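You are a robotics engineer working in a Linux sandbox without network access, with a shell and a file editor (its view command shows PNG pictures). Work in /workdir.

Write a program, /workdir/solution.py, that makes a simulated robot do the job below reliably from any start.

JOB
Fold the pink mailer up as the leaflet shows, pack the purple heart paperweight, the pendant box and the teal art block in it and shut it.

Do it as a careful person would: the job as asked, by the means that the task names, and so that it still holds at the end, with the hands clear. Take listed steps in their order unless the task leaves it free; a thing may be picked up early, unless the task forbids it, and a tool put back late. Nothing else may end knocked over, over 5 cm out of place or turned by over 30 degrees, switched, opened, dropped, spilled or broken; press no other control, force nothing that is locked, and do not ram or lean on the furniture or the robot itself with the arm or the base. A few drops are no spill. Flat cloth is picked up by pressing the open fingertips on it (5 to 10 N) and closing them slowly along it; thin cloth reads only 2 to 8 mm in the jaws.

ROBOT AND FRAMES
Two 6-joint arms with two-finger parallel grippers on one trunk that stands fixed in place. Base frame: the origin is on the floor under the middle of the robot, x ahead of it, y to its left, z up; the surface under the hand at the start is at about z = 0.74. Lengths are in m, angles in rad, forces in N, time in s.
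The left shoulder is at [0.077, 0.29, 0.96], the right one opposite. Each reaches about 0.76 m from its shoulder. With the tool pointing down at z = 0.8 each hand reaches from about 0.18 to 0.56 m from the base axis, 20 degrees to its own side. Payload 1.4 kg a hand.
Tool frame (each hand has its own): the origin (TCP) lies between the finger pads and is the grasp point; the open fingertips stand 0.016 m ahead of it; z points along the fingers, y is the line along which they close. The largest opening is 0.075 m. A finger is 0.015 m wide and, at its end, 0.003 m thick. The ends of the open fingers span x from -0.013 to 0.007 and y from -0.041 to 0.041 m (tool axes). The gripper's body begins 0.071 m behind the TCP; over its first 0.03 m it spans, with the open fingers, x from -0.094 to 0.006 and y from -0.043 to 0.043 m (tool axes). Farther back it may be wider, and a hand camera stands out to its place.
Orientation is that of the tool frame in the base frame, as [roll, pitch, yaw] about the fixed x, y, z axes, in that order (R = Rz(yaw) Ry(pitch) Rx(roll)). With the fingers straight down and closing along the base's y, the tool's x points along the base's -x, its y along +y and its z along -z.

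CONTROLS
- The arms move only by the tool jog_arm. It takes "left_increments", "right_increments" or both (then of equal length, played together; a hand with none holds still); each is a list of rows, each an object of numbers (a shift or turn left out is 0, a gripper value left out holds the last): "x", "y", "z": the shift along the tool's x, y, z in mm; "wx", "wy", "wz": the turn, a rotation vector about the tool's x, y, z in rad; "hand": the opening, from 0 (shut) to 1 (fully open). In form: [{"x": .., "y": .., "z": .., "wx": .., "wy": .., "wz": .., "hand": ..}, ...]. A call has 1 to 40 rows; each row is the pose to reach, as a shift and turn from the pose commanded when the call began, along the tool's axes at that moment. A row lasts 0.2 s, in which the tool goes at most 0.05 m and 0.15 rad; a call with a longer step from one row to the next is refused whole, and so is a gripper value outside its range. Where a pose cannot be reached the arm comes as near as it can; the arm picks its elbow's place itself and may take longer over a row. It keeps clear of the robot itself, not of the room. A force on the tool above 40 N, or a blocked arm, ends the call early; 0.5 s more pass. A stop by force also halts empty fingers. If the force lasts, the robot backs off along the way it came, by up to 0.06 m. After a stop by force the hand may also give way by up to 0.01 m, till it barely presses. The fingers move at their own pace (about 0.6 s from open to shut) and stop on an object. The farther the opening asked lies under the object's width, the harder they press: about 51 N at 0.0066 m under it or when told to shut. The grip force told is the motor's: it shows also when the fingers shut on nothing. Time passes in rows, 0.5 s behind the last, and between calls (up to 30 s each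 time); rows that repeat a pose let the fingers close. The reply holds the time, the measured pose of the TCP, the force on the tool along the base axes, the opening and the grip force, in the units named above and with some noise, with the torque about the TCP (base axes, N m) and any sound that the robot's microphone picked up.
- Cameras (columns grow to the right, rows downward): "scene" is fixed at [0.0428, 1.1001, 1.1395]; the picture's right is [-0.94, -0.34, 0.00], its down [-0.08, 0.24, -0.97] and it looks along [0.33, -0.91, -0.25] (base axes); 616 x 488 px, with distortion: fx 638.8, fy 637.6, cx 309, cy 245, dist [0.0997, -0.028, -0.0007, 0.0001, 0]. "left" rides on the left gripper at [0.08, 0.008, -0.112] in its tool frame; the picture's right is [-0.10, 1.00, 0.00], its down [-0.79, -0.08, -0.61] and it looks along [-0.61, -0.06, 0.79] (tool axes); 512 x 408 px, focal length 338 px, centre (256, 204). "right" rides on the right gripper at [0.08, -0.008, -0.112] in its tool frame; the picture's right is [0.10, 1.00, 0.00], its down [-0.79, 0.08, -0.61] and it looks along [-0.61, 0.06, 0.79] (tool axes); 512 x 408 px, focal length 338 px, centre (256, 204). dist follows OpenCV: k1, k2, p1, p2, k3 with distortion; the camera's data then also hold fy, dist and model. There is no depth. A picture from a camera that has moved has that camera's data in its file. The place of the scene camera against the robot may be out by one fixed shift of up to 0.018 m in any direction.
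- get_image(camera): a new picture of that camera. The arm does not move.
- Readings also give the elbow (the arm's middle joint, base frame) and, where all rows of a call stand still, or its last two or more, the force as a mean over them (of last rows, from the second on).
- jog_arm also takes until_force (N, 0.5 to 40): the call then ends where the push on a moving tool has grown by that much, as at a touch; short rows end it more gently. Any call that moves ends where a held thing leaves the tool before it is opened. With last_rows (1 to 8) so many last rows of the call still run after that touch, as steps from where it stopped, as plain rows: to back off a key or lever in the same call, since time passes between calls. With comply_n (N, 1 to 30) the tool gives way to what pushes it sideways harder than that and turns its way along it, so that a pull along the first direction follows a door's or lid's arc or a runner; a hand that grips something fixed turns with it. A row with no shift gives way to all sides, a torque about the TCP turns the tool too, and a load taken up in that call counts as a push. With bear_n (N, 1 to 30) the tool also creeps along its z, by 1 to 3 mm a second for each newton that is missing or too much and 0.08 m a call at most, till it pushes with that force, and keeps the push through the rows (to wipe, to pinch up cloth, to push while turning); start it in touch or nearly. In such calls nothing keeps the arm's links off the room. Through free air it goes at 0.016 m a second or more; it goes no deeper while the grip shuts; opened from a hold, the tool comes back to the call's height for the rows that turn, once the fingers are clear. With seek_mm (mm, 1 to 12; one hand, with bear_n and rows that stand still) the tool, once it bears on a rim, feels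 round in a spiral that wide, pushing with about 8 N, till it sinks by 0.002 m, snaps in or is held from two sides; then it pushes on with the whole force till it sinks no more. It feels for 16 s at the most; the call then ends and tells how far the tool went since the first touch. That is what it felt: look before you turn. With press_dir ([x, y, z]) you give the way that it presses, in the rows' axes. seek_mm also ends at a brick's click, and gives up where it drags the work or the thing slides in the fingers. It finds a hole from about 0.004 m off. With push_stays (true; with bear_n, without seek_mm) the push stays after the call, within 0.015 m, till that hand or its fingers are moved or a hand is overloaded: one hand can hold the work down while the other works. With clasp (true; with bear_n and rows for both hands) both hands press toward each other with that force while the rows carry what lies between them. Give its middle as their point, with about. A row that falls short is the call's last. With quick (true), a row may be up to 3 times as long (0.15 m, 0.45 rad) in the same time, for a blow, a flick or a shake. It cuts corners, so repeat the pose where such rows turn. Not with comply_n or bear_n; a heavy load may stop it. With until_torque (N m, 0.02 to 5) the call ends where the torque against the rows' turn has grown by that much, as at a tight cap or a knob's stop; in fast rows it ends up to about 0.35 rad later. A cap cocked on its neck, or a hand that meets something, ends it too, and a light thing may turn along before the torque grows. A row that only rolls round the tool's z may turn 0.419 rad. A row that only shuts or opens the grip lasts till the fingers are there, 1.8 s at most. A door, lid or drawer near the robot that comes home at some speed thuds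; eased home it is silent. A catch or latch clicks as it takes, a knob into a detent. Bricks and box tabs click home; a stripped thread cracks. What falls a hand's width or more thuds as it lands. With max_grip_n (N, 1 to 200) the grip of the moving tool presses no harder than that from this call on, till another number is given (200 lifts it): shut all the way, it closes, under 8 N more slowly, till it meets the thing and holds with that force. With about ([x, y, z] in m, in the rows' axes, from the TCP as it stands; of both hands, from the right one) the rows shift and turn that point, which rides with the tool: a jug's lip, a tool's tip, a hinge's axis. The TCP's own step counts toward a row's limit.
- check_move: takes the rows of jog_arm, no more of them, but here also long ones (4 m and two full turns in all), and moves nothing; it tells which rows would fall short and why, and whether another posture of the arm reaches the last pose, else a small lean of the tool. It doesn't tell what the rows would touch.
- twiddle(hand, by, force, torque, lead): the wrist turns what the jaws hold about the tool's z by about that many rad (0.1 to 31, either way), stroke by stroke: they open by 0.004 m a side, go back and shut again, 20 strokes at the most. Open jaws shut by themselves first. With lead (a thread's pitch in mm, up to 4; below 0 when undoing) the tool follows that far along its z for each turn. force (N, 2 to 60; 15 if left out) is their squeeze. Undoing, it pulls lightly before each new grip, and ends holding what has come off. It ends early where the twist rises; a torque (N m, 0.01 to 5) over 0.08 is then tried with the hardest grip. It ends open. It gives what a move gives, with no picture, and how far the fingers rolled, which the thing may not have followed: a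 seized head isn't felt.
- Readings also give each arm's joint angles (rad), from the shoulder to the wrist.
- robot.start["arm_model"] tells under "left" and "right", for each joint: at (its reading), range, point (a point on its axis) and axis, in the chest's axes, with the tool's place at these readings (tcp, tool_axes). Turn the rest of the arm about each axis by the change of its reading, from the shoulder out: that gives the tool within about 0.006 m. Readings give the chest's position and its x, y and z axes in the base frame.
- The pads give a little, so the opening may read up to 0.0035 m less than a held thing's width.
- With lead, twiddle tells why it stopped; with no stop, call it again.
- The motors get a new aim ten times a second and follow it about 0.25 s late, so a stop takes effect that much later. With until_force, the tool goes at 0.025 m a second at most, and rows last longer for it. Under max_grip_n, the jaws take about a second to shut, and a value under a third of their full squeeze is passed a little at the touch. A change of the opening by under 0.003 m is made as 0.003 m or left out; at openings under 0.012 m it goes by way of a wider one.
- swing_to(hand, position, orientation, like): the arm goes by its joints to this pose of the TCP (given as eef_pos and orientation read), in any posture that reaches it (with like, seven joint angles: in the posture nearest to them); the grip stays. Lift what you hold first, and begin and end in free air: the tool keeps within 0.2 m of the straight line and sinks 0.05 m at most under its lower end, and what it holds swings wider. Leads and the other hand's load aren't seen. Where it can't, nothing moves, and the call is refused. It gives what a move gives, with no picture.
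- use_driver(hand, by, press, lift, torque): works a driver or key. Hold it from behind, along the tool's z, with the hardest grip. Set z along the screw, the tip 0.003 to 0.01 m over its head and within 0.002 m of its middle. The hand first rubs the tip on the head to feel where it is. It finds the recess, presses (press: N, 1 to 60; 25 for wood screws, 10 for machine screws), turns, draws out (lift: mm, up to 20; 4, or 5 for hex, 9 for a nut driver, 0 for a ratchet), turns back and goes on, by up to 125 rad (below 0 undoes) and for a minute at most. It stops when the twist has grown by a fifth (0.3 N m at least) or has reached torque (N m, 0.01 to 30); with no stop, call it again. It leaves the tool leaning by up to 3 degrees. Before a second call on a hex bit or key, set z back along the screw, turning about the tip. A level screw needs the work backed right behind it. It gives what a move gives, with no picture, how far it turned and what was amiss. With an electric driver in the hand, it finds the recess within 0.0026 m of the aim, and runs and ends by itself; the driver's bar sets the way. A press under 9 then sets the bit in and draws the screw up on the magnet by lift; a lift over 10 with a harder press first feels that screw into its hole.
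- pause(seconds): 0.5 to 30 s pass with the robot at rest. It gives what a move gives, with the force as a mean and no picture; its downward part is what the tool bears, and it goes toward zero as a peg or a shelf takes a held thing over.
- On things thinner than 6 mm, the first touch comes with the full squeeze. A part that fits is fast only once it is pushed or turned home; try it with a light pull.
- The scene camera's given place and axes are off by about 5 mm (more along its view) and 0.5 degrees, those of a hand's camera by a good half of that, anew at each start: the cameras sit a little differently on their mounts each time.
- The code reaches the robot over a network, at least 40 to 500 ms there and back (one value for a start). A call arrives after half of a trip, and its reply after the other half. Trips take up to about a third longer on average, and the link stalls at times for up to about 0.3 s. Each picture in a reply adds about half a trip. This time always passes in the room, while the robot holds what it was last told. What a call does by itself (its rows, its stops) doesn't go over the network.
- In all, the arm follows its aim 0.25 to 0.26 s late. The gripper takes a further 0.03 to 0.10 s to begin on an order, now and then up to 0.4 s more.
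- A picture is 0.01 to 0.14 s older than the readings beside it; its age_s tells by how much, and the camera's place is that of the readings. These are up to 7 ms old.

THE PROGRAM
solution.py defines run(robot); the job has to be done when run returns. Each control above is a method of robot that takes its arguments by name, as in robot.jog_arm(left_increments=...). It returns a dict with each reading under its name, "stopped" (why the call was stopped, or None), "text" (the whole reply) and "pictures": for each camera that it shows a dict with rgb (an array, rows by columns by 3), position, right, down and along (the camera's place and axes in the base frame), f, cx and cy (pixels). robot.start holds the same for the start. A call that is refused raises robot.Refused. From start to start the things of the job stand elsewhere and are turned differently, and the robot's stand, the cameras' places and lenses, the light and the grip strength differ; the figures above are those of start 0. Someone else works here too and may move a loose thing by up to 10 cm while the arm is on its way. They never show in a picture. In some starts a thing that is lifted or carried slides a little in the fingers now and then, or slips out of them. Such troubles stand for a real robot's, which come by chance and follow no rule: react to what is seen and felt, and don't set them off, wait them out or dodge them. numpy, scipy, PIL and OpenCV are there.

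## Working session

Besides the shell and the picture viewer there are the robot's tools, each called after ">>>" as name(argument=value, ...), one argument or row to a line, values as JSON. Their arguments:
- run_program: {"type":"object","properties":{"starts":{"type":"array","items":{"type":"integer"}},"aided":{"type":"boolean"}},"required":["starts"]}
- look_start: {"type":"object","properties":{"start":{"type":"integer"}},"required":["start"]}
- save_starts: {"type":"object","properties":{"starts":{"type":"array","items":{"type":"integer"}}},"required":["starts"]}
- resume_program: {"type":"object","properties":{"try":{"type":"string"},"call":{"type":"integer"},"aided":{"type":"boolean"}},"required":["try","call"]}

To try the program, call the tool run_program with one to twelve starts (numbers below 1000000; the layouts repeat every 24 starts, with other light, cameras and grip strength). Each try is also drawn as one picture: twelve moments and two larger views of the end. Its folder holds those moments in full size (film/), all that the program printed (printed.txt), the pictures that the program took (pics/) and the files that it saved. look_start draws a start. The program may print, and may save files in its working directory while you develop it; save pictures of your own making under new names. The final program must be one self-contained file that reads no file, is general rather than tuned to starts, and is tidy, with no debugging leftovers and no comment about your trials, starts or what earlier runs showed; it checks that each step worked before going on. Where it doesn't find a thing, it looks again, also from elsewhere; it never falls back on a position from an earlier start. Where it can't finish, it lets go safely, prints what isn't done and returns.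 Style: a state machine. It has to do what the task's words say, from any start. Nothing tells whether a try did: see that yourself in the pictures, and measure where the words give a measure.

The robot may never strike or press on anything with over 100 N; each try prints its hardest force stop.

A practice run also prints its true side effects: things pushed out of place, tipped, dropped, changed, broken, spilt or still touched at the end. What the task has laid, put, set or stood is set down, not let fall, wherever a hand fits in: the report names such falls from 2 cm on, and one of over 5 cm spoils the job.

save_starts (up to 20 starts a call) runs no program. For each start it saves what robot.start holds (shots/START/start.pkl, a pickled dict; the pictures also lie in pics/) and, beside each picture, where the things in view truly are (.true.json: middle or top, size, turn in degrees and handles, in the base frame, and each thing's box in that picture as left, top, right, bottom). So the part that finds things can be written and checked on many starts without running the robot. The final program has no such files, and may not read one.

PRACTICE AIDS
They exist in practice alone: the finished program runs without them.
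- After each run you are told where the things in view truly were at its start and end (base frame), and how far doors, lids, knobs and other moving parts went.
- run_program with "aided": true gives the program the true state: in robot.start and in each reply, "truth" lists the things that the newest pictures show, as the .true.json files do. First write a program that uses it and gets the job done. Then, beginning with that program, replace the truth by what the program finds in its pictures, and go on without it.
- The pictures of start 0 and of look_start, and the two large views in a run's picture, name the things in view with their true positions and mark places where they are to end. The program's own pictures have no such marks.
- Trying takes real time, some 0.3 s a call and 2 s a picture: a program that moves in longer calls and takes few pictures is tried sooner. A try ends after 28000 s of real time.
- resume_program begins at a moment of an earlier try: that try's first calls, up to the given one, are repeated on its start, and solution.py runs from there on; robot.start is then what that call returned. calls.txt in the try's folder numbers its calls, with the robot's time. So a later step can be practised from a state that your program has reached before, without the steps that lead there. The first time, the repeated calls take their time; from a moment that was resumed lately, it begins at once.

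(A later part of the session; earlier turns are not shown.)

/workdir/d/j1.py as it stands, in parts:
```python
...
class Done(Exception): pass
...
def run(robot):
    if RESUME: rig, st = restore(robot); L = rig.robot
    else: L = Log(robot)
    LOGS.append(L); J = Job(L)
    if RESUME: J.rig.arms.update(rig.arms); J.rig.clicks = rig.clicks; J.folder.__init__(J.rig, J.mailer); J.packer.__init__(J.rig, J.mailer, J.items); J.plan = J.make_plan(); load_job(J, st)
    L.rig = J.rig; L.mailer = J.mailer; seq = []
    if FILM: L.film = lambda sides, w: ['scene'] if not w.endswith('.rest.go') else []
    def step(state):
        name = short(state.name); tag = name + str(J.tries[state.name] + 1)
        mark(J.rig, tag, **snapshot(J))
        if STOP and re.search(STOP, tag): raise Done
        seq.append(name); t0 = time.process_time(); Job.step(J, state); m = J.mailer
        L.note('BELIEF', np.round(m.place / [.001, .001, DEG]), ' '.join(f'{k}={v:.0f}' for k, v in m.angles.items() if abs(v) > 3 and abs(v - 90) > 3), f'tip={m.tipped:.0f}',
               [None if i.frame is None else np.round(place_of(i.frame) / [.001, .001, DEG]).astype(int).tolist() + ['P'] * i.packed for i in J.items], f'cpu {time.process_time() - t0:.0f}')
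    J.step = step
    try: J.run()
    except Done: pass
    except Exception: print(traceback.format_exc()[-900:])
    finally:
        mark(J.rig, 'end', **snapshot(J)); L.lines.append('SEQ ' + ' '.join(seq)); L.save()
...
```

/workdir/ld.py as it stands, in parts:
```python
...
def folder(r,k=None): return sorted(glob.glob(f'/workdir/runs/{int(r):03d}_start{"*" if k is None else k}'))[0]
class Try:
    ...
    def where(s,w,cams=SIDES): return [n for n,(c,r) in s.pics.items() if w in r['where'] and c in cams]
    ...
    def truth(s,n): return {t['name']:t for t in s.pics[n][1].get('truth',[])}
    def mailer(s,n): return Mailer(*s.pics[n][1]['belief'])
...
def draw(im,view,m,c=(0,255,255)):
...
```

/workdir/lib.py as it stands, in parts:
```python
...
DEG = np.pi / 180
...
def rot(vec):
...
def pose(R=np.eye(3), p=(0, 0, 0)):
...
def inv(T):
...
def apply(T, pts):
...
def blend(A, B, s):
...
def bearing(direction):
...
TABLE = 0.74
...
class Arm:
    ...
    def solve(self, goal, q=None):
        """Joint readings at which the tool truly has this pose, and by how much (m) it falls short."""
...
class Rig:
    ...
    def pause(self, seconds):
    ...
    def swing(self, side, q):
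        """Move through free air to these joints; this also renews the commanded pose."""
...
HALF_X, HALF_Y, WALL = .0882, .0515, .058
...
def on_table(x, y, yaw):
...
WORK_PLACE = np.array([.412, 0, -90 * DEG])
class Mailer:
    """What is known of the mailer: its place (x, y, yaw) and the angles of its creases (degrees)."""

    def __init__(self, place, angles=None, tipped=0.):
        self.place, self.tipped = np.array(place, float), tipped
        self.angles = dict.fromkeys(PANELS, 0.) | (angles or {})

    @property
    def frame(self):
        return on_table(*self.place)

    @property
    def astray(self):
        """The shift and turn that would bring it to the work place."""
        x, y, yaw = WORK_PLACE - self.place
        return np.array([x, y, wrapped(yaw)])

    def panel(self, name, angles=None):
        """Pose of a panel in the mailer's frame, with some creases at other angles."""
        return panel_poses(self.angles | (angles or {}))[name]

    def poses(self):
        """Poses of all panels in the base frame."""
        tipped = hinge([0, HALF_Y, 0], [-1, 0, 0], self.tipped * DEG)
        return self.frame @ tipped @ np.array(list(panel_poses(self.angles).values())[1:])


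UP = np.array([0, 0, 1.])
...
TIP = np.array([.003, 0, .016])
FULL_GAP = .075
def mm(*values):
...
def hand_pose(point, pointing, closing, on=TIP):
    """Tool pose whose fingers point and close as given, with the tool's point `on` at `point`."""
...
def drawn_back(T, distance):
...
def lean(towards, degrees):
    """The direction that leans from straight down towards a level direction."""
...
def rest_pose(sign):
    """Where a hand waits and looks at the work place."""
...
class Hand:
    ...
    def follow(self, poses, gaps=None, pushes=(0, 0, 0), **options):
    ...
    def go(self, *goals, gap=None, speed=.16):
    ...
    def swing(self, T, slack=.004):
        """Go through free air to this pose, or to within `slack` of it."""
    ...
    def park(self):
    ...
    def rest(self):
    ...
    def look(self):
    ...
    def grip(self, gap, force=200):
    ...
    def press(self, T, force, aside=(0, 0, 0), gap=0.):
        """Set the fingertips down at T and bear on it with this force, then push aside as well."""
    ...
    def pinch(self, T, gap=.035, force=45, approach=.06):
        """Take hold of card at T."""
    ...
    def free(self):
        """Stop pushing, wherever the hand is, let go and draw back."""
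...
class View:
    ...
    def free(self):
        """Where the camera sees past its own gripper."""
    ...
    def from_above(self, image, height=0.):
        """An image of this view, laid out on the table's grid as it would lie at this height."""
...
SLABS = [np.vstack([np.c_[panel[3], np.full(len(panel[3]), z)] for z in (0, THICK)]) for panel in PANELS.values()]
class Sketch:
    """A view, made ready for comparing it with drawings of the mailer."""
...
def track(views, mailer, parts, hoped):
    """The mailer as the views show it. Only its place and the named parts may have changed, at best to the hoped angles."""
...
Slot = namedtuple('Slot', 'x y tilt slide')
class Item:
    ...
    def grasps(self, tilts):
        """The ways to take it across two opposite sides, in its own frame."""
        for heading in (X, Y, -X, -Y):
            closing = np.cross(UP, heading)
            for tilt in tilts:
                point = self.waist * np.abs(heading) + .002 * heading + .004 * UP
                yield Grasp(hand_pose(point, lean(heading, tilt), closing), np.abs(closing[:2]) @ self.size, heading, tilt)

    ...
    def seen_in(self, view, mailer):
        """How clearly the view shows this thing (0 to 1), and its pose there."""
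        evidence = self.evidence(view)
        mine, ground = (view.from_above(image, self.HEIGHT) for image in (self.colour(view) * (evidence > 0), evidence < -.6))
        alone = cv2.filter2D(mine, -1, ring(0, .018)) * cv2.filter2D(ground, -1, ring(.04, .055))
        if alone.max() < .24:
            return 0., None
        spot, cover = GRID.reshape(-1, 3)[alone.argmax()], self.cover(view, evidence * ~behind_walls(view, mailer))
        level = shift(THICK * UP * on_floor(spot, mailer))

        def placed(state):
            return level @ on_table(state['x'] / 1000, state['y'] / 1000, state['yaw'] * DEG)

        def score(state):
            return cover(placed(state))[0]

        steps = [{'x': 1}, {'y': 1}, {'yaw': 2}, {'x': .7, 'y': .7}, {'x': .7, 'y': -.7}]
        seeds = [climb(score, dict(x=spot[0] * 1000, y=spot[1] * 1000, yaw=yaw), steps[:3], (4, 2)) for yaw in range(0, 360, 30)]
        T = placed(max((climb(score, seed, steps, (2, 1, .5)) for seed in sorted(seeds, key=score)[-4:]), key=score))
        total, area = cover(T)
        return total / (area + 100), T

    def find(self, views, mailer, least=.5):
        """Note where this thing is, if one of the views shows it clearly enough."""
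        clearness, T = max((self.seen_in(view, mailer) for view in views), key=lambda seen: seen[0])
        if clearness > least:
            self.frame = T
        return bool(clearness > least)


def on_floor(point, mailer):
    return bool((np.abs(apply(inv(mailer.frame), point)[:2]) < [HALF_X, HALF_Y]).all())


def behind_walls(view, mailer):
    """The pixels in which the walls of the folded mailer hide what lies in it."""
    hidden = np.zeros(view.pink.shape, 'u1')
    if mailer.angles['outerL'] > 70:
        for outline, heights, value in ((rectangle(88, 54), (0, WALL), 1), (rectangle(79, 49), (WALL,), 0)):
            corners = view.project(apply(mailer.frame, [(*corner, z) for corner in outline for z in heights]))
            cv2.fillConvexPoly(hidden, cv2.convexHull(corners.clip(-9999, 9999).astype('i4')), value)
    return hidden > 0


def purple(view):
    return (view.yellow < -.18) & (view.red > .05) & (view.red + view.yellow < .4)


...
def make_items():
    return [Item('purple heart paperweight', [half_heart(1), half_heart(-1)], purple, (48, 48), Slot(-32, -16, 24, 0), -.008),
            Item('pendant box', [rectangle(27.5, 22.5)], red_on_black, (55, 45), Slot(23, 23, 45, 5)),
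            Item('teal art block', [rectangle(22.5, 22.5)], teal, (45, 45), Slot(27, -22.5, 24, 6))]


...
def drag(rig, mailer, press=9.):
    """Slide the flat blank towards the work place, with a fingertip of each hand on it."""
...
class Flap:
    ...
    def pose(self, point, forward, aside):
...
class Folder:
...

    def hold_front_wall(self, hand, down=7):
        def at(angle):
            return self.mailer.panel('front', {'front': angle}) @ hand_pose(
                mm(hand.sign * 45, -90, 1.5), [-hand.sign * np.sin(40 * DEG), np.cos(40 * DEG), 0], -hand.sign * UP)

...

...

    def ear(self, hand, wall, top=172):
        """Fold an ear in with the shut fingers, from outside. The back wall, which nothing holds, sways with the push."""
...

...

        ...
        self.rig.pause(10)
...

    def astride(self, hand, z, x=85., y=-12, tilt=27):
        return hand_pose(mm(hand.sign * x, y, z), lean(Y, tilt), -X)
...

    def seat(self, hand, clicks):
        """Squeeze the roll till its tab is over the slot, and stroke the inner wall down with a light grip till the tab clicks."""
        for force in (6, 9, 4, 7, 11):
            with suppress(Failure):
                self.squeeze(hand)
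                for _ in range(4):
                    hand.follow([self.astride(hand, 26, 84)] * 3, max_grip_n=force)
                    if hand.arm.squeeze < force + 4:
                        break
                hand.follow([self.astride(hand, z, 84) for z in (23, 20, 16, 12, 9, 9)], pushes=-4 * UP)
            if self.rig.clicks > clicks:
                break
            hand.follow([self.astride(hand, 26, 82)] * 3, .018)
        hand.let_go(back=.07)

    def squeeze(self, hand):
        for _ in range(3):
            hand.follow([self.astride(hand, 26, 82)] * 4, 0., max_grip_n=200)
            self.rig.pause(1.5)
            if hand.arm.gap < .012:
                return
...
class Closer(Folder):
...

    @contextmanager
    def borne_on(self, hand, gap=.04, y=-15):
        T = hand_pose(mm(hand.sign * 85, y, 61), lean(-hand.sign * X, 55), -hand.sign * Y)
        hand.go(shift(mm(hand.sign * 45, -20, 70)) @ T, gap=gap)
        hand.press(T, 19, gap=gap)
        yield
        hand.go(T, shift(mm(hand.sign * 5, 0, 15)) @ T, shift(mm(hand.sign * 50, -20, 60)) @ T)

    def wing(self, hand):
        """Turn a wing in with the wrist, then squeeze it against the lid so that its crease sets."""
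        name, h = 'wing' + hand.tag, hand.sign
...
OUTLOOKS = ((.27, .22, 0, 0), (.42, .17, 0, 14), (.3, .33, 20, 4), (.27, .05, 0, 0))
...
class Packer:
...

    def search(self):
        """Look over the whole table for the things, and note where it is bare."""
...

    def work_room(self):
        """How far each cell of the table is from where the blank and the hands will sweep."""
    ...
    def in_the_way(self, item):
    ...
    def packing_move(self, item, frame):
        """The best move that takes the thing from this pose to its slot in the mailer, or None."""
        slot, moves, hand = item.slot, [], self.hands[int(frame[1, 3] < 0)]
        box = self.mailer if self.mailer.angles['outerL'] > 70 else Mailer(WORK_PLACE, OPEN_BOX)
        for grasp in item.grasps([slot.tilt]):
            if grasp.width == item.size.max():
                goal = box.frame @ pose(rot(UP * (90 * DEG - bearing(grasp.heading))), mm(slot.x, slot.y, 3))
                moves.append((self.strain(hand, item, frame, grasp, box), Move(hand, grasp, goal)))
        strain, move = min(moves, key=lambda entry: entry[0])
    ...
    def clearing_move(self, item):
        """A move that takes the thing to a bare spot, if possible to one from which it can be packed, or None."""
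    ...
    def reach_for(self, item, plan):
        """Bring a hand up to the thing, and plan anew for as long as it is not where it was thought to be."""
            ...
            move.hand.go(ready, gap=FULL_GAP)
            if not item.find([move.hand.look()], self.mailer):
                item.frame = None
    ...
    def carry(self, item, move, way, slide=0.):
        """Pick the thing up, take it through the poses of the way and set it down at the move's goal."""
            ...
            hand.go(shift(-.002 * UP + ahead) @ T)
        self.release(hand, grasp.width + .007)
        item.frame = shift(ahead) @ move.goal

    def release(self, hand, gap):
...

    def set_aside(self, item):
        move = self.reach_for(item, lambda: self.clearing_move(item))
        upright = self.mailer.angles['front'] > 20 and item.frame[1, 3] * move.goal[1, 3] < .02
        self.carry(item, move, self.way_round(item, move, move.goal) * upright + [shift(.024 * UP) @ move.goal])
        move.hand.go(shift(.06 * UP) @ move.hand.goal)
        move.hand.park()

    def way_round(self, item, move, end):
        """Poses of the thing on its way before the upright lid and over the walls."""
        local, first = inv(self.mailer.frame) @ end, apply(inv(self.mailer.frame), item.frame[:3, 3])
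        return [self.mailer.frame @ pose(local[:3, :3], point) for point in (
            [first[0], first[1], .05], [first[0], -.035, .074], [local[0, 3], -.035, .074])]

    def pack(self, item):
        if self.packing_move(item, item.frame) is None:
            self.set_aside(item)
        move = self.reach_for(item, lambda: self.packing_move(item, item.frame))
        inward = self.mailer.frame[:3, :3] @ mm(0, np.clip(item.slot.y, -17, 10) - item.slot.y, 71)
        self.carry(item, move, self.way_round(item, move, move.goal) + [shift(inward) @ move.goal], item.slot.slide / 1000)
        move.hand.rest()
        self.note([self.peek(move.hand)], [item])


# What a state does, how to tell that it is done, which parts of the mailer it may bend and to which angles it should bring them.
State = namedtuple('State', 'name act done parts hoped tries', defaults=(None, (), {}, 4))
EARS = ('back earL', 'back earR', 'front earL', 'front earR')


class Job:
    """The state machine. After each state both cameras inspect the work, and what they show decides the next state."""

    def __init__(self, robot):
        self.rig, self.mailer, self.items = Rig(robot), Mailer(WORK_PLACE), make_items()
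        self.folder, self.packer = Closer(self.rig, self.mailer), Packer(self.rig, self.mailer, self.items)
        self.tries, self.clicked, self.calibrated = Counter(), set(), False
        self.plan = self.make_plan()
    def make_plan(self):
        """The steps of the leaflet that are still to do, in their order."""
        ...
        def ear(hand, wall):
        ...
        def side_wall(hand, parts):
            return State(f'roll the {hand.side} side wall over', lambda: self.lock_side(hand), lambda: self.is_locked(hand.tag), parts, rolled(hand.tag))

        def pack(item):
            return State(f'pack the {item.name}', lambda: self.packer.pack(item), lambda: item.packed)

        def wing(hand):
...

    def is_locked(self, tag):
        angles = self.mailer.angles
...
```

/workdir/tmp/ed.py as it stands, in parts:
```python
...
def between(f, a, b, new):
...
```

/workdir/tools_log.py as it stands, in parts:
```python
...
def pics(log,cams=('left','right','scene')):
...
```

```bash
cd /workdir && cat > tmp/e.py <<'E'
from tmp.ed import *
sub('card','''    def panel(self, name''','''    @property
    def is_box(self):
        return self.angles['outerL'] > 70

    def panel(self, name''')
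# items: wall mask, heart grasp
between('items','def behind_walls(','def purple(','''def shows_walls(view, mailer):
    """The pixels that show a raised panel of the mailer."""
    poses = mailer.poses()
    raised = [False] + [apply(T, slab.mean(0))[2] > TABLE + .012 for T, slab in zip(poses, SLABS)]
    return np.array(raised)[Sketch(view, 1).draw(poses)]


''')
sub('items','''        evidence = self.evidence(view)
''','''        walls = shows_walls(view, mailer)
        evidence = self.evidence(view)
''')
sub('items','''(self.colour(view) * (evidence > 0), evidence < -.6))''','''(self.colour(view) * (evidence > 0) * ~walls, (evidence < -.6) | walls))''')
sub('items','evidence * ~behind_walls(view, mailer)','evidence * ~walls')
sub('items','''                point = self.waist * np.abs(heading) + .002 * heading + .004 * UP
''','''                point = np.clip(self.waist * heading.sum() + .002, -.006, .004) * heading + .004 * UP
''')
sub('items','Slot(-32, -16, 24, 0)','Slot(-32, -17.5, 24, 0)')
sub('items','Slot(23, 23, 45, 5)','Slot(23, 24, 45, 5)')
sub('items','Slot(27, -22.5, 24, 6)','Slot(27, -21.5, 24, 6)')
between('items','    def find(self','def on_floor','''    def find(self, views, mailer, least):
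        """Note where this thing is, if one of the views shows it clearly enough."""
        clearness, T = max((self.seen_in(view, mailer) for view in views), key=lambda seen: seen[0])
        if clearness > least:
            self.frame, self.packed = T, mailer.is_box and on_floor(T[:3, 3], mailer)
        return bool(clearness > least)


''')
# pack
between('pack','    def search(self','    def work_room','''    def lost(self):
        return [item for item in self.items if item.frame is None]

    def search(self):
        """Look into the mailer and then over the whole table for the things, and note where the table is bare."""
        for hand in self.hands * self.mailer.is_box:
            view = self.peek(hand)
            for item in self.lost():
                item.find([view], self.mailer, .45)
            if not self.lost():
                return
        views = []
        for hand in self.hands:
            hand.park()
        for hand in self.hands:
            for ahead, aside, turn, tilt in OUTLOOKS:
                heading = rot(-hand.sign * turn * DEG * UP) @ X
                hand.swing(hand_pose([ahead, -hand.sign * aside, TABLE + .24], lean(heading, tilt), np.cross(UP, heading)), .03)
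                views.append(hand.look())
            hand.park()
        self.table += sum(view.from_above((view.blue - .5) * (view.free() & ~view.pink)) for view in views)
        for item in self.items:
            if not item.packed:
                item.find(views, self.mailer, .4)

    def peek(self, hand):
        """A view of the floor of the folded mailer."""
        hand.go(self.mailer.frame @ hand_pose(mm(hand.sign * 100, -15, 215), -UP, -hand.sign * Y), gap=FULL_GAP)
        view = hand.look()
        hand.rest()
        return view

''')
sub('pack',"self.mailer if self.mailer.angles['outerL'] > 70 else","self.mailer if self.mailer.is_box else")
sub('pack','''                goal = box.frame @ pose(rot(UP * (90 * DEG - bearing(grasp.heading))), mm(slot.x, slot.y, 3))
''','''                off_centre = apply(grasp.pose, TIP) @ grasp.heading
                goal = box.frame @ pose(rot(UP * (90 * DEG - bearing(grasp.heading))), mm(slot.x, slot.y, 3) - off_centre / 2 * Y)
''')
sub('pack','item.find([move.hand.look()], self.mailer):','item.find([move.hand.look()], self.mailer, .5):')
sub('pack','''        self.release(hand, grasp.width + .007)
        item.frame = shift(ahead) @ move.goal
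''','''        self.release(hand, grasp.width + .007)
''')
between('pack','    def set_aside(self',None,'''    def set_aside(self, item):
        move = self.reach_for(item, lambda: self.clearing_move(item))
        way = self.way_round(item.frame, move.goal) if self.mailer.angles['front'] > 20 else []
        self.carry(item, move, way + [shift(.024 * UP) @ move.goal])
        move.hand.grip(FULL_GAP)
        item.find([move.hand.look()], self.mailer, .5)
        move.hand.go(shift(.06 * UP) @ move.hand.goal)
        move.hand.park()

    def way_round(self, first, last):
        """Poses of a thing on its way from one pose to another, past the side of the upright lid and over the walls."""
        first, last = (inv(self.mailer.frame) @ T for T in (first, last))

        def outside(T):
            x, y, _ = T[:3, 3]
            wide = np.copysign(max(abs(x), .225), x)
            return [(x, y, .03), (wide, y, .04), (wide, min(y, -.035), .074)] if y > .03 or abs(x) > .2 else [(x, y, .074)]

        if first[0, 3] * last[0, 3] > 0 and min(abs(first[0, 3]), abs(last[0, 3])) > .11:
            points = outside(first)[:2] + outside(last)[:2][::-1]
        else:
            points = outside(first) + ([(last[0, 3], -.035, .074)] if abs(last[0, 3]) < HALF_X else outside(last)[::-1])
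        return [self.mailer.frame @ pose(blend(first, last, min(k / 2, 1))[:3, :3], point) for k, point in enumerate(points)]

    def pack(self, item):
        if self.packing_move(item, item.frame) is None:
            self.set_aside(item)
        else:
            move = self.reach_for(item, lambda: self.packing_move(item, item.frame))
            inward = self.mailer.frame[:3, :3] @ mm(0, np.clip(item.slot.y, -17, 10) - item.slot.y, 71)
            self.carry(item, move, self.way_round(item.frame, move.goal) + [shift(inward) @ move.goal], item.slot.slide / 1000)
''')
# seat
between('lid','    @contextmanager','    def wing(','')
sub('fold','''    def astride(self''','''    @contextmanager
    def borne_on(self, hand, gap=.04, y=-15):
        """Bear on the top of a side wall meanwhile."""
        T = hand_pose(mm(hand.sign * 85, y, 61), lean(-hand.sign * X, 55), -hand.sign * Y)
        hand.go(shift(mm(hand.sign * 45, -20, 70)) @ T, gap=gap)
        hand.press(T, 19, gap=gap)
        yield
        hand.go(T, shift(mm(hand.sign * 5, 0, 15)) @ T, shift(mm(hand.sign * 50, -20, 60)) @ T)

    def astride(self''')
between('fold','    def seat(self','    def squeeze(','''    def seat(self, hand, clicks):
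        """Squeeze the roll till its tab is over the slot, stroke the inner wall down with a light grip, and press the tab home."""
        for force in (6, 9, 5):
            with suppress(Failure):
                self.squeeze(hand)
                for _ in range(3):
                    hand.follow([self.astride(hand, 26, 84)] * 3, max_grip_n=force)
                    if hand.arm.squeeze < force + 4:
                        break
                hand.follow([self.astride(hand, z, 84) for z in (23, 20, 16, 12, 9, 9)], pushes=-4 * UP, until_force=22)
            hand.free()
            if self.rig.clicks == clicks:
                with self.borne_on(hand, .02):
                    self.rig.pause(1)
            if self.rig.clicks > clicks:
                return
            hand.go(drawn_back(self.astride(hand, 26, 82), .07), self.astride(hand, 26, 82), gap=.04)
        hand.free()

''')
between('fold','    def hold_front_wall(','    def ear(','''    def on_front_wall(self, hand, angle):
        pointing = [-hand.sign * np.sin(40 * DEG), np.cos(40 * DEG), 0]
        return self.mailer.panel('front', {'front': angle}) @ hand_pose(mm(hand.sign * 45, -90, 1.5), pointing, -hand.sign * UP)

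    def hold_front_wall(self, hand, down=7):
        hand.pinch(self.on_front_wall(hand, self.mailer.angles['front']))
        hand.follow([self.on_front_wall(hand, 90)] * 2, pushes=-down * UP)
        self.mailer.angles['front'] = 90

    def carry_home(self):
        """Take the mailer by its front wall and slide it back to the work place."""
        def awkwardness(hand):
            short = hand.arm.solve(self.mailer.frame @ drawn_back(self.on_front_wall(hand, 90), .06), hand.arm.chain.at)[1]
            return short + .01 * hand.sign * self.mailer.place[1]

        hand = min(self.left, self.right, key=awkwardness)
        self.hold_front_wall(hand, 0)
        hand.go(inv(self.mailer.frame) @ on_table(*WORK_PLACE) @ hand.goal, speed=.05)
        hand.free()
        self.mailer.place = WORK_PLACE.copy()

''')
# job
between('job','    def is_locked(','    def step(','''    def is_locked(self, hand):
        """A rolled wall counts as locked once its tab was heard to click, or once it has stayed put through two tries."""
        outer, top, inner = (self.mailer.angles[name + hand.tag] for name in ('outer', 'top', 'inner'))
        return outer > 78 and top + inner > 155 and (hand.tag in self.clicked or self.tries[f'roll the {hand.side} side wall over'] > 1)

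    def next_state(self):
        """Whatever has to be put right first, else the next step of the plan; None when all is done."""
        while self.plan and self.plan[0].done():
            self.plan.pop(0)
        if not self.plan:
            return None
        if not self.calibrated:
            return State('find the mailer', self.calibrate, tries=3)
        if self.packer.lost() or not self.packer.table.any():
            return State('find the things to pack', self.packer.search, tries=14)
        for item in self.items * (not self.mailer.is_box):
            name = f'move the {item.name} out of the way'
            if self.packer.in_the_way(item) or not self.tries[name] and not self.packer.packing_move(item, item.frame):
                return State(name, lambda: self.packer.set_aside(item), tries=6)
        shift, turn = np.linalg.norm(self.mailer.astray[:2]), abs(self.mailer.astray[2])
        if self.mailer.angles['front'] < 30 and (shift > .014 or turn > 5 * DEG):
            return State('slide the blank to the work place', lambda: drag(self.rig, self.mailer), tries=10)
        if self.mailer.angles['front'] > 60 and (shift > .025 or turn > 9 * DEG) and self.mailer.angles['lid'] < 40:
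            return State('slide the mailer back to the work place', self.folder.carry_home, None, self.plan[0].parts, tries=6)
        return self.plan[0]

    def withdraw(self):
        """Let go of whatever the hands hold, and take them clear of the work."""
        for hand in self.hands:
            with suppress(Failure):
                hand.free()
        for hand in self.hands:
            with suppress(Failure):
                hand.go(shift(max(.22 - hand.where()[2], 0) * UP) @ hand.goal)
            with suppress(Failure):
                hand.park()

    def inspect(self, state):
        """Look at the work from both sides, and note where the mailer, its flaps and the things are."""
        for hand in self.hands:
            try:
                hand.rest()
            except Failure:
                self.withdraw()
                for hand in self.hands:
                    hand.swing(inv(self.mailer.frame) @ rest_pose(hand.sign))
        views = [hand.look() for hand in self.hands]
        vars(self.mailer).update(vars(track(views, self.mailer, state.parts, state.hoped)))
        for item in self.items:
            if not item.packed:
                item.find(views, self.mailer, .62)

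''')
sub('job','self.is_locked(hand.tag)','self.is_locked(hand)')
sub('job','''        self.tries, self.clicked''','''        self.hands = self.folder.right, self.folder.left
        self.tries, self.clicked''')
sub('job','lambda: item.packed)','lambda: item.packed, tries=6)')
sub('d/j1.py','J.plan = J.make_plan();','J.plan = J.make_plan(); J.hands = J.folder.right, J.folder.left;')
E
./py tmp/e.py && ./py mk.py lib && cat > tmp/i6.py <<'E'
# false positives / misses over all inspect+peek views of runs
from ld import *
from multiprocessing import Pool
cv2.setNumThreads(1)
def one(a):
    t=Try(*a); out=[]; T={}; st={}
    ns=sorted(t.pics)
    for i,n in enumerate(ns):
        c,rep=t.pics[n]; T.update(t.truth(n))
        if c=='scene' or 'tour' in rep['where'] or 'sight' in rep['where']: continue
        v=t.view(n); m=t.mailer(n); w=rep['where'].split('.')[-2]
        if w=='inspect':
            later=[k for k,mk in t.marks.items() if mk['n']>=n]; s=t.marks[min(later,key=lambda k:t.marks[k]['n'])]['state']; m=Mailer(s['place'],s['angles'],s['tipped'])
        for it,o,per,off in zip(make_items(),(45,90,0),(360,180,90),(.0089,0,0)):
            q,P=it.seen_in(v,m); tr=T.get(it.name)
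            if P is None or q<.3 or tr is None: continue
            c0=np.array(tr['centre'][:2])+off*np.array([-np.sin(tr['yaw']*DEG),np.cos(tr['yaw']*DEG)]); dy=(bearing(P[:3,0])/DEG-tr['yaw']-o+per/2)%per-per/2
            e=np.round((P[:2,3]-c0)*1e3).astype(int)
            if w=='peek' or np.abs(e).max()>15 or (abs(dy)>15 and q>.55): out.append(f'{n}{w[:4]} {it.name[:2]}{q:.2f}{e}{dy:.0f}')
    return f'{a}: '+' | '.join(out)
r=int(sys.argv[1])
with Pool(2) as p:
    for s in p.imap(one,[(r,int(k)) for k in sys.argv[2:]]): print(s[:900])
E
./py tmp/i6.py 72 1 2 5 14
```

```text
(72, 1): 111insp pu0.41[-7 16]130 | 117reac pu0.46[-5 16]-136 | 235insp pu0.43[-7 16]127 | 320reac pe0.58[ 2 -3]89 | 332peek pu0.73[-2 -1]0 | 354peek pu0.75[-3 -2]-1 | 354peek pe0.69[2 0]1 | 358insp pu0.54[-5 16]133 | 359insp pe0.67[11  0]88 | 364insp pu0.55[-5 16]130 | 365insp pe0.67[ 9 -1]-89 | 371insp pe0.67[9 0]-88 | 376insp pu0.56[-6 15]136 | 377insp pe0.68[10  0]-89
(72, 2): 46insp pe0.56[ 9 -4]87
(72, 5): 120sear pe0.57[-9  8]-88
(72, 14): 230insp pu0.56[ 6 11]140 | 407peek pu0.77[-4 -3]1 | 412insp pu0.59[7 2]136 | 429peek pe0.39[-121 -178]13
```

```bash
cd /workdir && ./py mk.py j1
```

```text
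(no output)
```

>>> run_program(
  starts=[1,14,3,7],
  aided=true,
)

```text
start 1: the program ran to its end; ended at 1312 s after 648 calls; force stops 0; side effects: none; picture: runs/073_start1/film.png
truly, at the start (base frame, m): pink mailer middle [0.47, -0.022, 0.741], turned -97.0 degrees; purple heart paperweight middle [0.373, 0.234, 0.748], turned 162.0 degrees; pink mailer inside top [0.474, -0.023, 0.743], turned -97.0 degrees; pendant box middle [0.624, 0.162, 0.748], turned 97.0 degrees; teal art block middle [0.36, -0.284, 0.748], turned 119.0 degrees; pink mailer right front ear middle [0.378, -0.119, 0.741], turned to -0.0 degrees (shut 90.0, open 0.0); pink mailer left front ear middle [0.405, 0.094, 0.741], turned to -0.0 degrees (shut 90.0, open 0.0); pink mailer front wall middle [0.39, -0.012, 0.741], turned to 0.0 degrees (shut 90.0, open 0.0); pink mailer right outer wall middle [0.455, -0.139, 0.741], turned to -0.0 degrees (shut 90.0, open 0.0); pink mailer right wall top middle [0.451, -0.171, 0.741], turned to -0.0 degrees (shut 90.0, open 0.0); pink mailer right inner wall middle [0.447, -0.202, 0.741], turned to -0.0 degrees (shut 90.0, open 0.0); pink mailer left outer wall middle [0.484, 0.094, 0.741], turned to -0.0 degrees (shut 90.0, open 0.0); pink mailer left wall top middle [0.488, 0.126, 0.741], turned to -0.0 degrees (shut 90.0, open 0.0); pink mailer left inner wall middle [0.492, 0.158, 0.741], turned to -0.0 degrees (shut 90.0, open 0.0); pink mailer right back ear middle [0.535, -0.139, 0.741], turned to 0.0 degrees (shut 90.0, open 0.0); pink mailer back wall middle [0.55, -0.032, 0.741], turned to -0.0 degrees (shut 90.0, open 0.0)
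truly, at the end (base frame, m): pink mailer middle [0.423, 0.012, 0.741], turned -95.0 degrees; purple heart paperweight middle [0.402, 0.051, 0.751], turned -141.0 degrees; pink mailer inside top [0.427, 0.012, 0.743], turned -95.0 degrees; pendant box middle [0.446, -0.013, 0.751], turned 175.0 degrees; teal art block middle [0.4, -0.014, 0.751], turned 175.0 degrees; gold paste cup middle [0.41, 0.49, 0.768], turned -40.0 degrees; small riser cup middle [0.41, 0.575, 0.76], turned -90.0 degrees; small riser cup middle [0.493, 0.49, 0.76], turned -20.0 degrees; pink mailer left wall top middle [0.43, 0.097, 0.8], turned to 82.9 degrees (shut 90.0, open 0.0); pink mailer left lid wing middle [0.461, 0.083, 0.85], turned to 98.6 degrees (shut 90.0, open 0.0); pink mailer left outer wall middle [0.43, 0.1, 0.771], turned to 89.6 degrees (shut 90.0, open 0.0); pink mailer left inner wall middle [0.43, 0.093, 0.772], turned to 96.3 degrees (shut 90.0, open 0.0); pink mailer right wall top middle [0.415, -0.073, 0.799], turned to 93.5 degrees (shut 90.0, open 0.0); pink mailer right lid wing middle [0.448, -0.064, 0.85], turned to 98.1 degrees (shut 90.0, open 0.0); silver paste cup middle [0.493, 0.575, 0.768], turned 10.0 degrees; pink mailer right outer wall middle [0.415, -0.076, 0.771], turned to 89.5 degrees (shut 90.0, open 0.0)
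truly, parts that move: pink mailer right front ear turns from 90 (shut) to 0 (open) degrees: -0 at the start, -6.5 to 157.9 on the way, 89.4 at the end; pink mailer left front ear turns from 90 (shut) to 0 (open) degrees: -0 at the start, -6.5 to 157.1 on the way, 89.4 at the end; pink mailer front wall turns from 90 (shut) to 0 (open) degrees: 0 at the start, 0 to 137.9 on the way, 89.7 at the end; pink mailer right outer wall turns from 90 (shut) to 0 (open) degrees: -0 at the start, -0.1 to 90.5 on the way, 89.5 at the end; pink mailer right wall top turns from 90 (shut) to 0 (open) degrees: -0 at the start, -0 to 95 on the way, 93.5 at the end; pink mailer right inner wall turns from 90 (shut) to 0 (open) degrees: -0 at the start, -0 to 111.5 on the way, 85.8 at the end; pink mailer left outer wall turns from 90 (shut) to 0 (open) degrees: -0 at the start, -0.1 to 90.4 on the way, 89.6 at the end; pink mailer left wall top turns from 90 (shut) to 0 (open) degrees: -0 at the start, -0 to 86.5 on the way, 82.9 at the end
Trying to move the purple heart paperweight out of the way: the fingers did not close on the purple heart paperweight
Trying to shut the lid: the left hand cannot reach [0.479 0.018 0.967]
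Trying to shut the lid: the left hand cannot reach [0.48  0.017 0.967]
Trying to shut the lid: the left hand cannot reach [0.482 0.02  0.967]
Trying to shut the lid: the left hand cannot reach [0.483 0.021 0.967]
Stopped: could not shut the lid. Not done: shut the lid

start 14: the program ran to its end; ended at 1160 s after 618 calls; force stops 0; side effects: none; picture: runs/073_start14/film.png
truly, at the start (base frame, m): pink mailer middle [0.467, 0.013, 0.741], turned 123.0 degrees; purple heart paperweight middle [0.429, 0.232, 0.748], turned -171.0 degrees; pink mailer inside top [0.463, 0.011, 0.743], turned 123.0 degrees; pendant box middle [0.684, 0.107, 0.748], turned 132.0 degrees; teal art block middle [0.471, -0.484, 0.748], turned 168.0 degrees; pink mailer left lid wing middle [0.385, -0.156, 0.741], turned to 0.0 degrees (shut 90.0, open 0.0); pink mailer right back ear middle [0.342, 0.061, 0.741], turned to 0.0 degrees (shut 90.0, open 0.0); pink mailer right inner wall middle [0.369, 0.166, 0.741], turned to 0.0 degrees (shut 90.0, open 0.0); pink mailer right wall top middle [0.386, 0.139, 0.741], turned to -0.0 degrees (shut 90.0, open 0.0); pink mailer right outer wall middle [0.403, 0.112, 0.741], turned to -0.0 degrees (shut 90.0, open 0.0); pink mailer lid middle [0.332, -0.073, 0.741], turned to -0.0 degrees (shut 90.0, open 0.0); pink mailer tuck flap middle [0.269, -0.113, 0.741], turned to -0.0 degrees (shut 90.0, open 0.0); pink mailer left back ear middle [0.458, -0.12, 0.741], turned to 0.0 degrees (shut 90.0, open 0.0); pink mailer right lid wing middle [0.279, 0.009, 0.741], turned to 0.0 degrees (shut 90.0, open 0.0); pink mailer back wall middle [0.399, -0.03, 0.741], turned to -0.0 degrees (shut 90.0, open 0.0); pink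 mailer right front ear middle [0.475, 0.146, 0.741], turned to -0.0 degrees (shut 90.0, open 0.0)
truly, at the end (base frame, m): pink mailer middle [0.397, 0.021, 0.741], turned -103.0 degrees; purple heart paperweight middle [0.638, 0.204, 0.748], turned 125.0 degrees; pink mailer inside top [0.401, 0.02, 0.743], turned -103.0 degrees; pendant box middle [0.709, 0.131, 0.748], turned 166.0 degrees; teal art block middle [0.471, -0.484, 0.748], turned 168.0 degrees; gold paste cup middle [0.41, 0.39, 0.768], turned -40.0 degrees; small riser cup middle [0.41, 0.475, 0.76], turned -90.0 degrees; small riser cup middle [0.493, 0.39, 0.76], turned -20.0 degrees; pink mailer left inner wall middle [0.43, 0.16, 0.789], turned to 51.5 degrees (shut 90.0, open 0.0); silver paste cup middle [0.493, 0.475, 0.768], turned 10.0 degrees; pink mailer right wall top middle [0.369, -0.1, 0.791], turned to 43.1 degrees (shut 90.0, open 0.0); pink mailer left wall top middle [0.431, 0.163, 0.759], turned to 35.2 degrees (shut 90.0, open 0.0); pink mailer left front ear middle [0.385, 0.111, 0.772], turned to 90.2 degrees (shut 90.0, open 0.0); pink mailer right inner wall middle [0.375, -0.074, 0.804], turned to 63.5 degrees (shut 90.0, open 0.0); pink mailer left outer wall middle [0.424, 0.134, 0.749], turned to 14.7 degrees (shut 90.0, open 0.0); pink mailer right outer wall middle [0.373, -0.083, 0.765], turned to 51.9 degrees (shut 90.0, open 0.0)
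truly, parts that move: pink mailer left lid wing turns from 90 (shut) to 0 (open) degrees: 0 at the start, 0 to 0.3 on the way, 0.2 at the end; pink mailer right back ear turns from 90 (shut) to 0 (open) degrees: 0 at the start, -0.1 to 136.9 on the way, 80.5 at the end; pink mailer right inner wall turns from 90 (shut) to 0 (open) degrees: 0 at the start, 0 to 111.4 on the way, 63.5 at the end; pink mailer right wall top turns from 90 (shut) to 0 (open) degrees: -0 at the start, -0 to 82.1 on the way, 43.1 at the end; pink mailer right outer wall turns from 90 (shut) to 0 (open) degrees: -0 at the start, -0 to 90.4 on the way, 51.9 at the end; pink mailer lid turns from 90 (shut) to 0 (open) degrees: -0 at the start, -0.6 to 0.2 on the way, -0.5 at the end; pink mailer tuck flap turns from 90 (shut) to 0 (open) degrees: -0 at the start, -0 to 0.5 on the way, 0.2 at the end; pink mailer left back ear turns from 90 (shut) to 0 (open) degrees: 0 at the start, 0 to 166.2 on the way, 93.1 at the end
STOP 80 set_aside.carry stopped in row 8 (left hand): the held thing left the tool; the commanded pose is now the 
Trying to move the purple heart paperweight out of the way: stopped in row 8 (left hand): the held thing left the tool; the commanded pose is now the measured one
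STOP 326 lock_side.side_wall.roll stopped in row 19 (right hand): the held thing left the tool; the commanded pose is now th
STOP 374 lock_side.side_wall.seat stopped in row 4 (left hand): the force on the tool changed by as much as was asked; the c
Stopped: could not roll the left side wall over. Not done: roll the left side wall over; pack the purple heart paperweight; pack the pendant box; pack the teal art block; fold the right wing in; fold the left wing in; fold the tuck flap; shut the lid

start 3: the program ran to its end; ended at 1062 s after 535 calls; force stops 0; side effects: none; picture: runs/073_start3/film.png
truly, at the start (base frame, m): pink mailer middle [0.361, 0.044, 0.741], turned -92.0 degrees; purple heart paperweight middle [0.343, 0.293, 0.748], turned 135.0 degrees; pink mailer inside top [0.365, 0.044, 0.743], turned -92.0 degrees; pendant box middle [0.487, 0.288, 0.748], turned 123.0 degrees; teal art block middle [0.431, -0.193, 0.748], turned 40.0 degrees; pink mailer right front ear middle [0.279, -0.061, 0.741], turned to -0.0 degrees (shut 90.0, open 0.0); pink mailer right outer wall middle [0.357, -0.074, 0.741], turned to -0.0 degrees (shut 90.0, open 0.0); pink mailer right wall top middle [0.356, -0.106, 0.741], turned to -0.0 degrees (shut 90.0, open 0.0); pink mailer front wall middle [0.281, 0.046, 0.741], turned to 0.0 degrees (shut 90.0, open 0.0); pink mailer right inner wall middle [0.355, -0.138, 0.741], turned to -0.0 degrees (shut 90.0, open 0.0); pink mailer left inner wall middle [0.367, 0.225, 0.741], turned to -0.0 degrees (shut 90.0, open 0.0); pink mailer right back ear middle [0.437, -0.066, 0.741], turned to 0.0 degrees (shut 90.0, open 0.0); pink mailer left wall top middle [0.366, 0.193, 0.741], turned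 to -0.0 degrees (shut 90.0, open 0.0); pink mailer left outer wall middle [0.365, 0.161, 0.741], turned to -0.0 degrees (shut 90.0, open 0.0); pink mailer left front ear middle [0.285, 0.154, 0.741], turned to -0.0 degrees (shut 90.0, open 0.0); pink mailer back wall middle [0.442, 0.041, 0.741], turned to -0.0 degrees (shut 90.0, open 0.0)
truly, at the end (base frame, m): pink mailer middle [0.413, 0.007, 0.742], turned -92.0 degrees; purple heart paperweight middle [0.412, -0.366, 0.748], turned 35.0 degrees; pink mailer inside top [0.417, 0.007, 0.743], turned -92.0 degrees; pendant box middle [0.601, 0.287, 0.748], turned 114.0 degrees; teal art block middle [0.381, -0.449, 0.748], turned 66.0 degrees; gold paste cup middle [0.36, 0.49, 0.768], turned -40.0 degrees; small riser cup middle [0.443, 0.49, 0.76], turned -20.0 degrees; small riser cup middle [0.36, 0.575, 0.76], turned -90.0 degrees; pink mailer left inner wall middle [0.418, 0.153, 0.789], turned to 51.3 degrees (shut 90.0, open 0.0); pink mailer left wall top middle [0.418, 0.154, 0.759], turned to 31.1 degrees (shut 90.0, open 0.0); pink mailer right wall top middle [0.408, -0.116, 0.791], turned to 43.7 degrees (shut 90.0, open 0.0); silver paste cup middle [0.443, 0.575, 0.768], turned 10.0 degrees; pink mailer right inner wall middle [0.409, -0.09, 0.803], turned to 64.7 degrees (shut 90.0, open 0.0); pink mailer left front ear middle [0.383, 0.094, 0.772], turned to 89.6 degrees (shut 90.0, open 0.0); red paste cup middle [0.526, 0.49, 0.768], turned -90.0 degrees; pink mailer left outer wall middle [0.417, 0.124, 0.749], turned to 14.8 degrees (shut 90.0, open 0.0)
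truly, parts that move: pink mailer right front ear turns from 90 (shut) to 0 (open) degrees: -0 at the start, -5.8 to 158.8 on the way, 94.5 at the end; pink mailer right outer wall turns from 90 (shut) to 0 (open) degrees: -0 at the start, -0 to 90.2 on the way, 51.7 at the end; pink mailer right wall top turns from 90 (shut) to 0 (open) degrees: -0 at the start, -0 to 79.3 on the way, 43.7 at the end; pink mailer front wall turns from 90 (shut) to 0 (open) degrees: 0 at the start, 0 to 137.6 on the way, 81.8 at the end; pink mailer right inner wall turns from 90 (shut) to 0 (open) degrees: -0 at the start, -0 to 111 on the way, 64.7 at the end; pink mailer left inner wall turns from 90 (shut) to 0 (open) degrees: -0 at the start, -0.1 to 112.3 on the way, 51.3 at the end; pink mailer right back ear turns from 90 (shut) to 0 (open) degrees: 0 at the start, -0.1 to 136.5 on the way, 81 at the end; pink mailer left wall top turns from 90 (shut) to 0 (open) degrees: -0 at the start, -0 to 77.7 on the way, 31.1 at the end
STOP 421 lock_side.side_wall.roll stopped in row 19 (left hand): the held thing left the tool; the commanded pose is now the
Trying to roll the left side wall over: the right hand did not get hold of the card
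Trying to roll the left side wall over: the right hand did not get hold of the card
Trying to roll the left side wall over: the right hand did not get hold of the card
Stopped: could not roll the left side wall over. Not done: roll the left side wall over; pack the purple heart paperweight; pack the pendant box; pack the teal art block; fold the right wing in; fold the left wing in; fold the tuck flap; shut the lid

start 7: the program ran to its end; ended at 492 s after 410 calls; force stops 0; side effects: om heart was dropped, not set down; purple heart paperweight was let fall 22 cm into its place; picture: runs/073_start7/film.png
truly, at the start (base frame, m): pink mailer middle [0.345, -0.086, 0.741], turned -71.0 degrees; purple heart paperweight middle [0.322, 0.239, 0.748], turned 148.0 degrees; pink mailer inside top [0.349, -0.085, 0.743], turned -71.0 degrees; pendant box middle [0.508, 0.232, 0.748], turned -10.0 degrees; teal art block middle [0.313, -0.304, 0.748], turned -143.0 degrees; pink mailer left inner wall middle [0.286, 0.086, 0.741], turned to -0.0 degrees (shut 90.0, open 0.0); pink mailer left wall top middle [0.296, 0.056, 0.741], turned to -0.0 degrees (shut 90.0, open 0.0); pink mailer left outer wall middle [0.307, 0.025, 0.741], turned to -0.0 degrees (shut 90.0, open 0.0); pink mailer left back ear middle [0.385, 0.041, 0.741], turned to 0.0 degrees (shut 90.0, open 0.0); pink mailer left front ear middle [0.235, -0.01, 0.741], turned to -0.0 degrees (shut 90.0, open 0.0); pink mailer left lid wing middle [0.464, 0.059, 0.741], turned to 0.0 degrees (shut 90.0, open 0.0); pink mailer right front ear middle [0.305, -0.213, 0.741], turned to -0.0 degrees (shut 90.0, open 0.0); pink mailer front wall middle [0.269, -0.112, 0.741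], turned to 0.0 degrees (shut 90.0, open 0.0); pink mailer right outer wall middle [0.383, -0.197, 0.741], turned to -0.0 degrees (shut 90.0, open 0.0); pink mailer right wall top middle [0.394, -0.228, 0.741], turned to -0.0 degrees (shut 90.0, open 0.0); pink mailer back wall middle [0.421, -0.06, 0.741], turned to -0.0 degrees (shut 90.0, open 0.0)
truly, at the end (base frame, m): pink mailer middle [0.345, -0.086, 0.741], turned -71.0 degrees; purple heart paperweight middle [0.231, 0.351, 0.748], turned -91.0 degrees; pink mailer inside top [0.349, -0.085, 0.743], turned -71.0 degrees; pendant box middle [0.508, 0.232, 0.748], turned -10.0 degrees; teal art block middle [0.313, -0.304, 0.748], turned -143.0 degrees; gold paste cup middle [0.31, 0.44, 0.768], turned -40.0 degrees; small riser cup middle [0.393, 0.44, 0.76], turned -20.0 degrees; small riser cup middle [0.31, 0.525, 0.76], turned -90.0 degrees; pink mailer right front ear middle [0.305, -0.213, 0.741], turned to -0.0 degrees (shut 90.0, open 0.0); pink mailer right inner wall middle [0.404, -0.257, 0.741], turned to -0.0 degrees (shut 90.0, open 0.0); silver paste cup middle [0.393, 0.525, 0.768], turned 10.0 degrees; pink mailer right wall top middle [0.394, -0.228, 0.741], turned to -0.0 degrees (shut 90.0, open 0.0); pink mailer right outer wall middle [0.383, -0.197, 0.741], turned to -0.0 degrees (shut 90.0, open 0.0); red paste cup middle [0.476, 0.44, 0.768], turned -90.0 degrees; pink mailer front wall middle [0.269, -0.112, 0.741], turned to 0.0 degrees (shut 90.0, open 0.0); small riser cup middle [0.476, 0.525, 0.76], turned 50.0 degrees
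truly, parts that move: pink mailer left inner wall turns from 90 (shut) to 0 (open) degrees: -0 at the start, -0 to -0 on the way, -0 at the end; pink mailer left wall top turns from 90 (shut) to 0 (open) degrees: -0 at the start, -0 to -0 on the way, -0 at the end; pink mailer left outer wall turns from 90 (shut) to 0 (open) degrees: -0 at the start, -0 to -0 on the way, -0 at the end; pink mailer left back ear turns from 90 (shut) to 0 (open) degrees: 0 at the start, 0 to 0 on the way, 0 at the end; pink mailer left front ear turns from 90 (shut) to 0 (open) degrees: -0 at the start, -0 to -0 on the way, -0 at the end; pink mailer left lid wing turns from 90 (shut) to 0 (open) degrees: 0 at the start, 0 to 0 on the way, 0 at the end; pink mailer right front ear turns from 90 (shut) to 0 (open) degrees: -0 at the start, -0 to -0 on the way, -0 at the end; pink mailer front wall turns from 90 (shut) to 0 (open) degrees: 0 at the start, 0 to 0 on the way, 0 at the end
Trying to move the purple heart paperweight out of the way: left hand out of reach, approached as far as the arm can: row 2 (row 2: the arm would meet the robot's body; short by 0.003 m and 0.122 rad)
Stopped: could not find the things to pack. Not done: stand the front wall up; fold the left back ear in; stand the back wall up; fold the right back ear in; fold the right front ear in; fold the left front ear in; roll the right side wall over; roll the left side wall over; pack the purple heart paperweight; pack the pendant box; pack the teal art block; fold the right wing in; fold the left wing in; fold the tuck flap; shut the lid
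```

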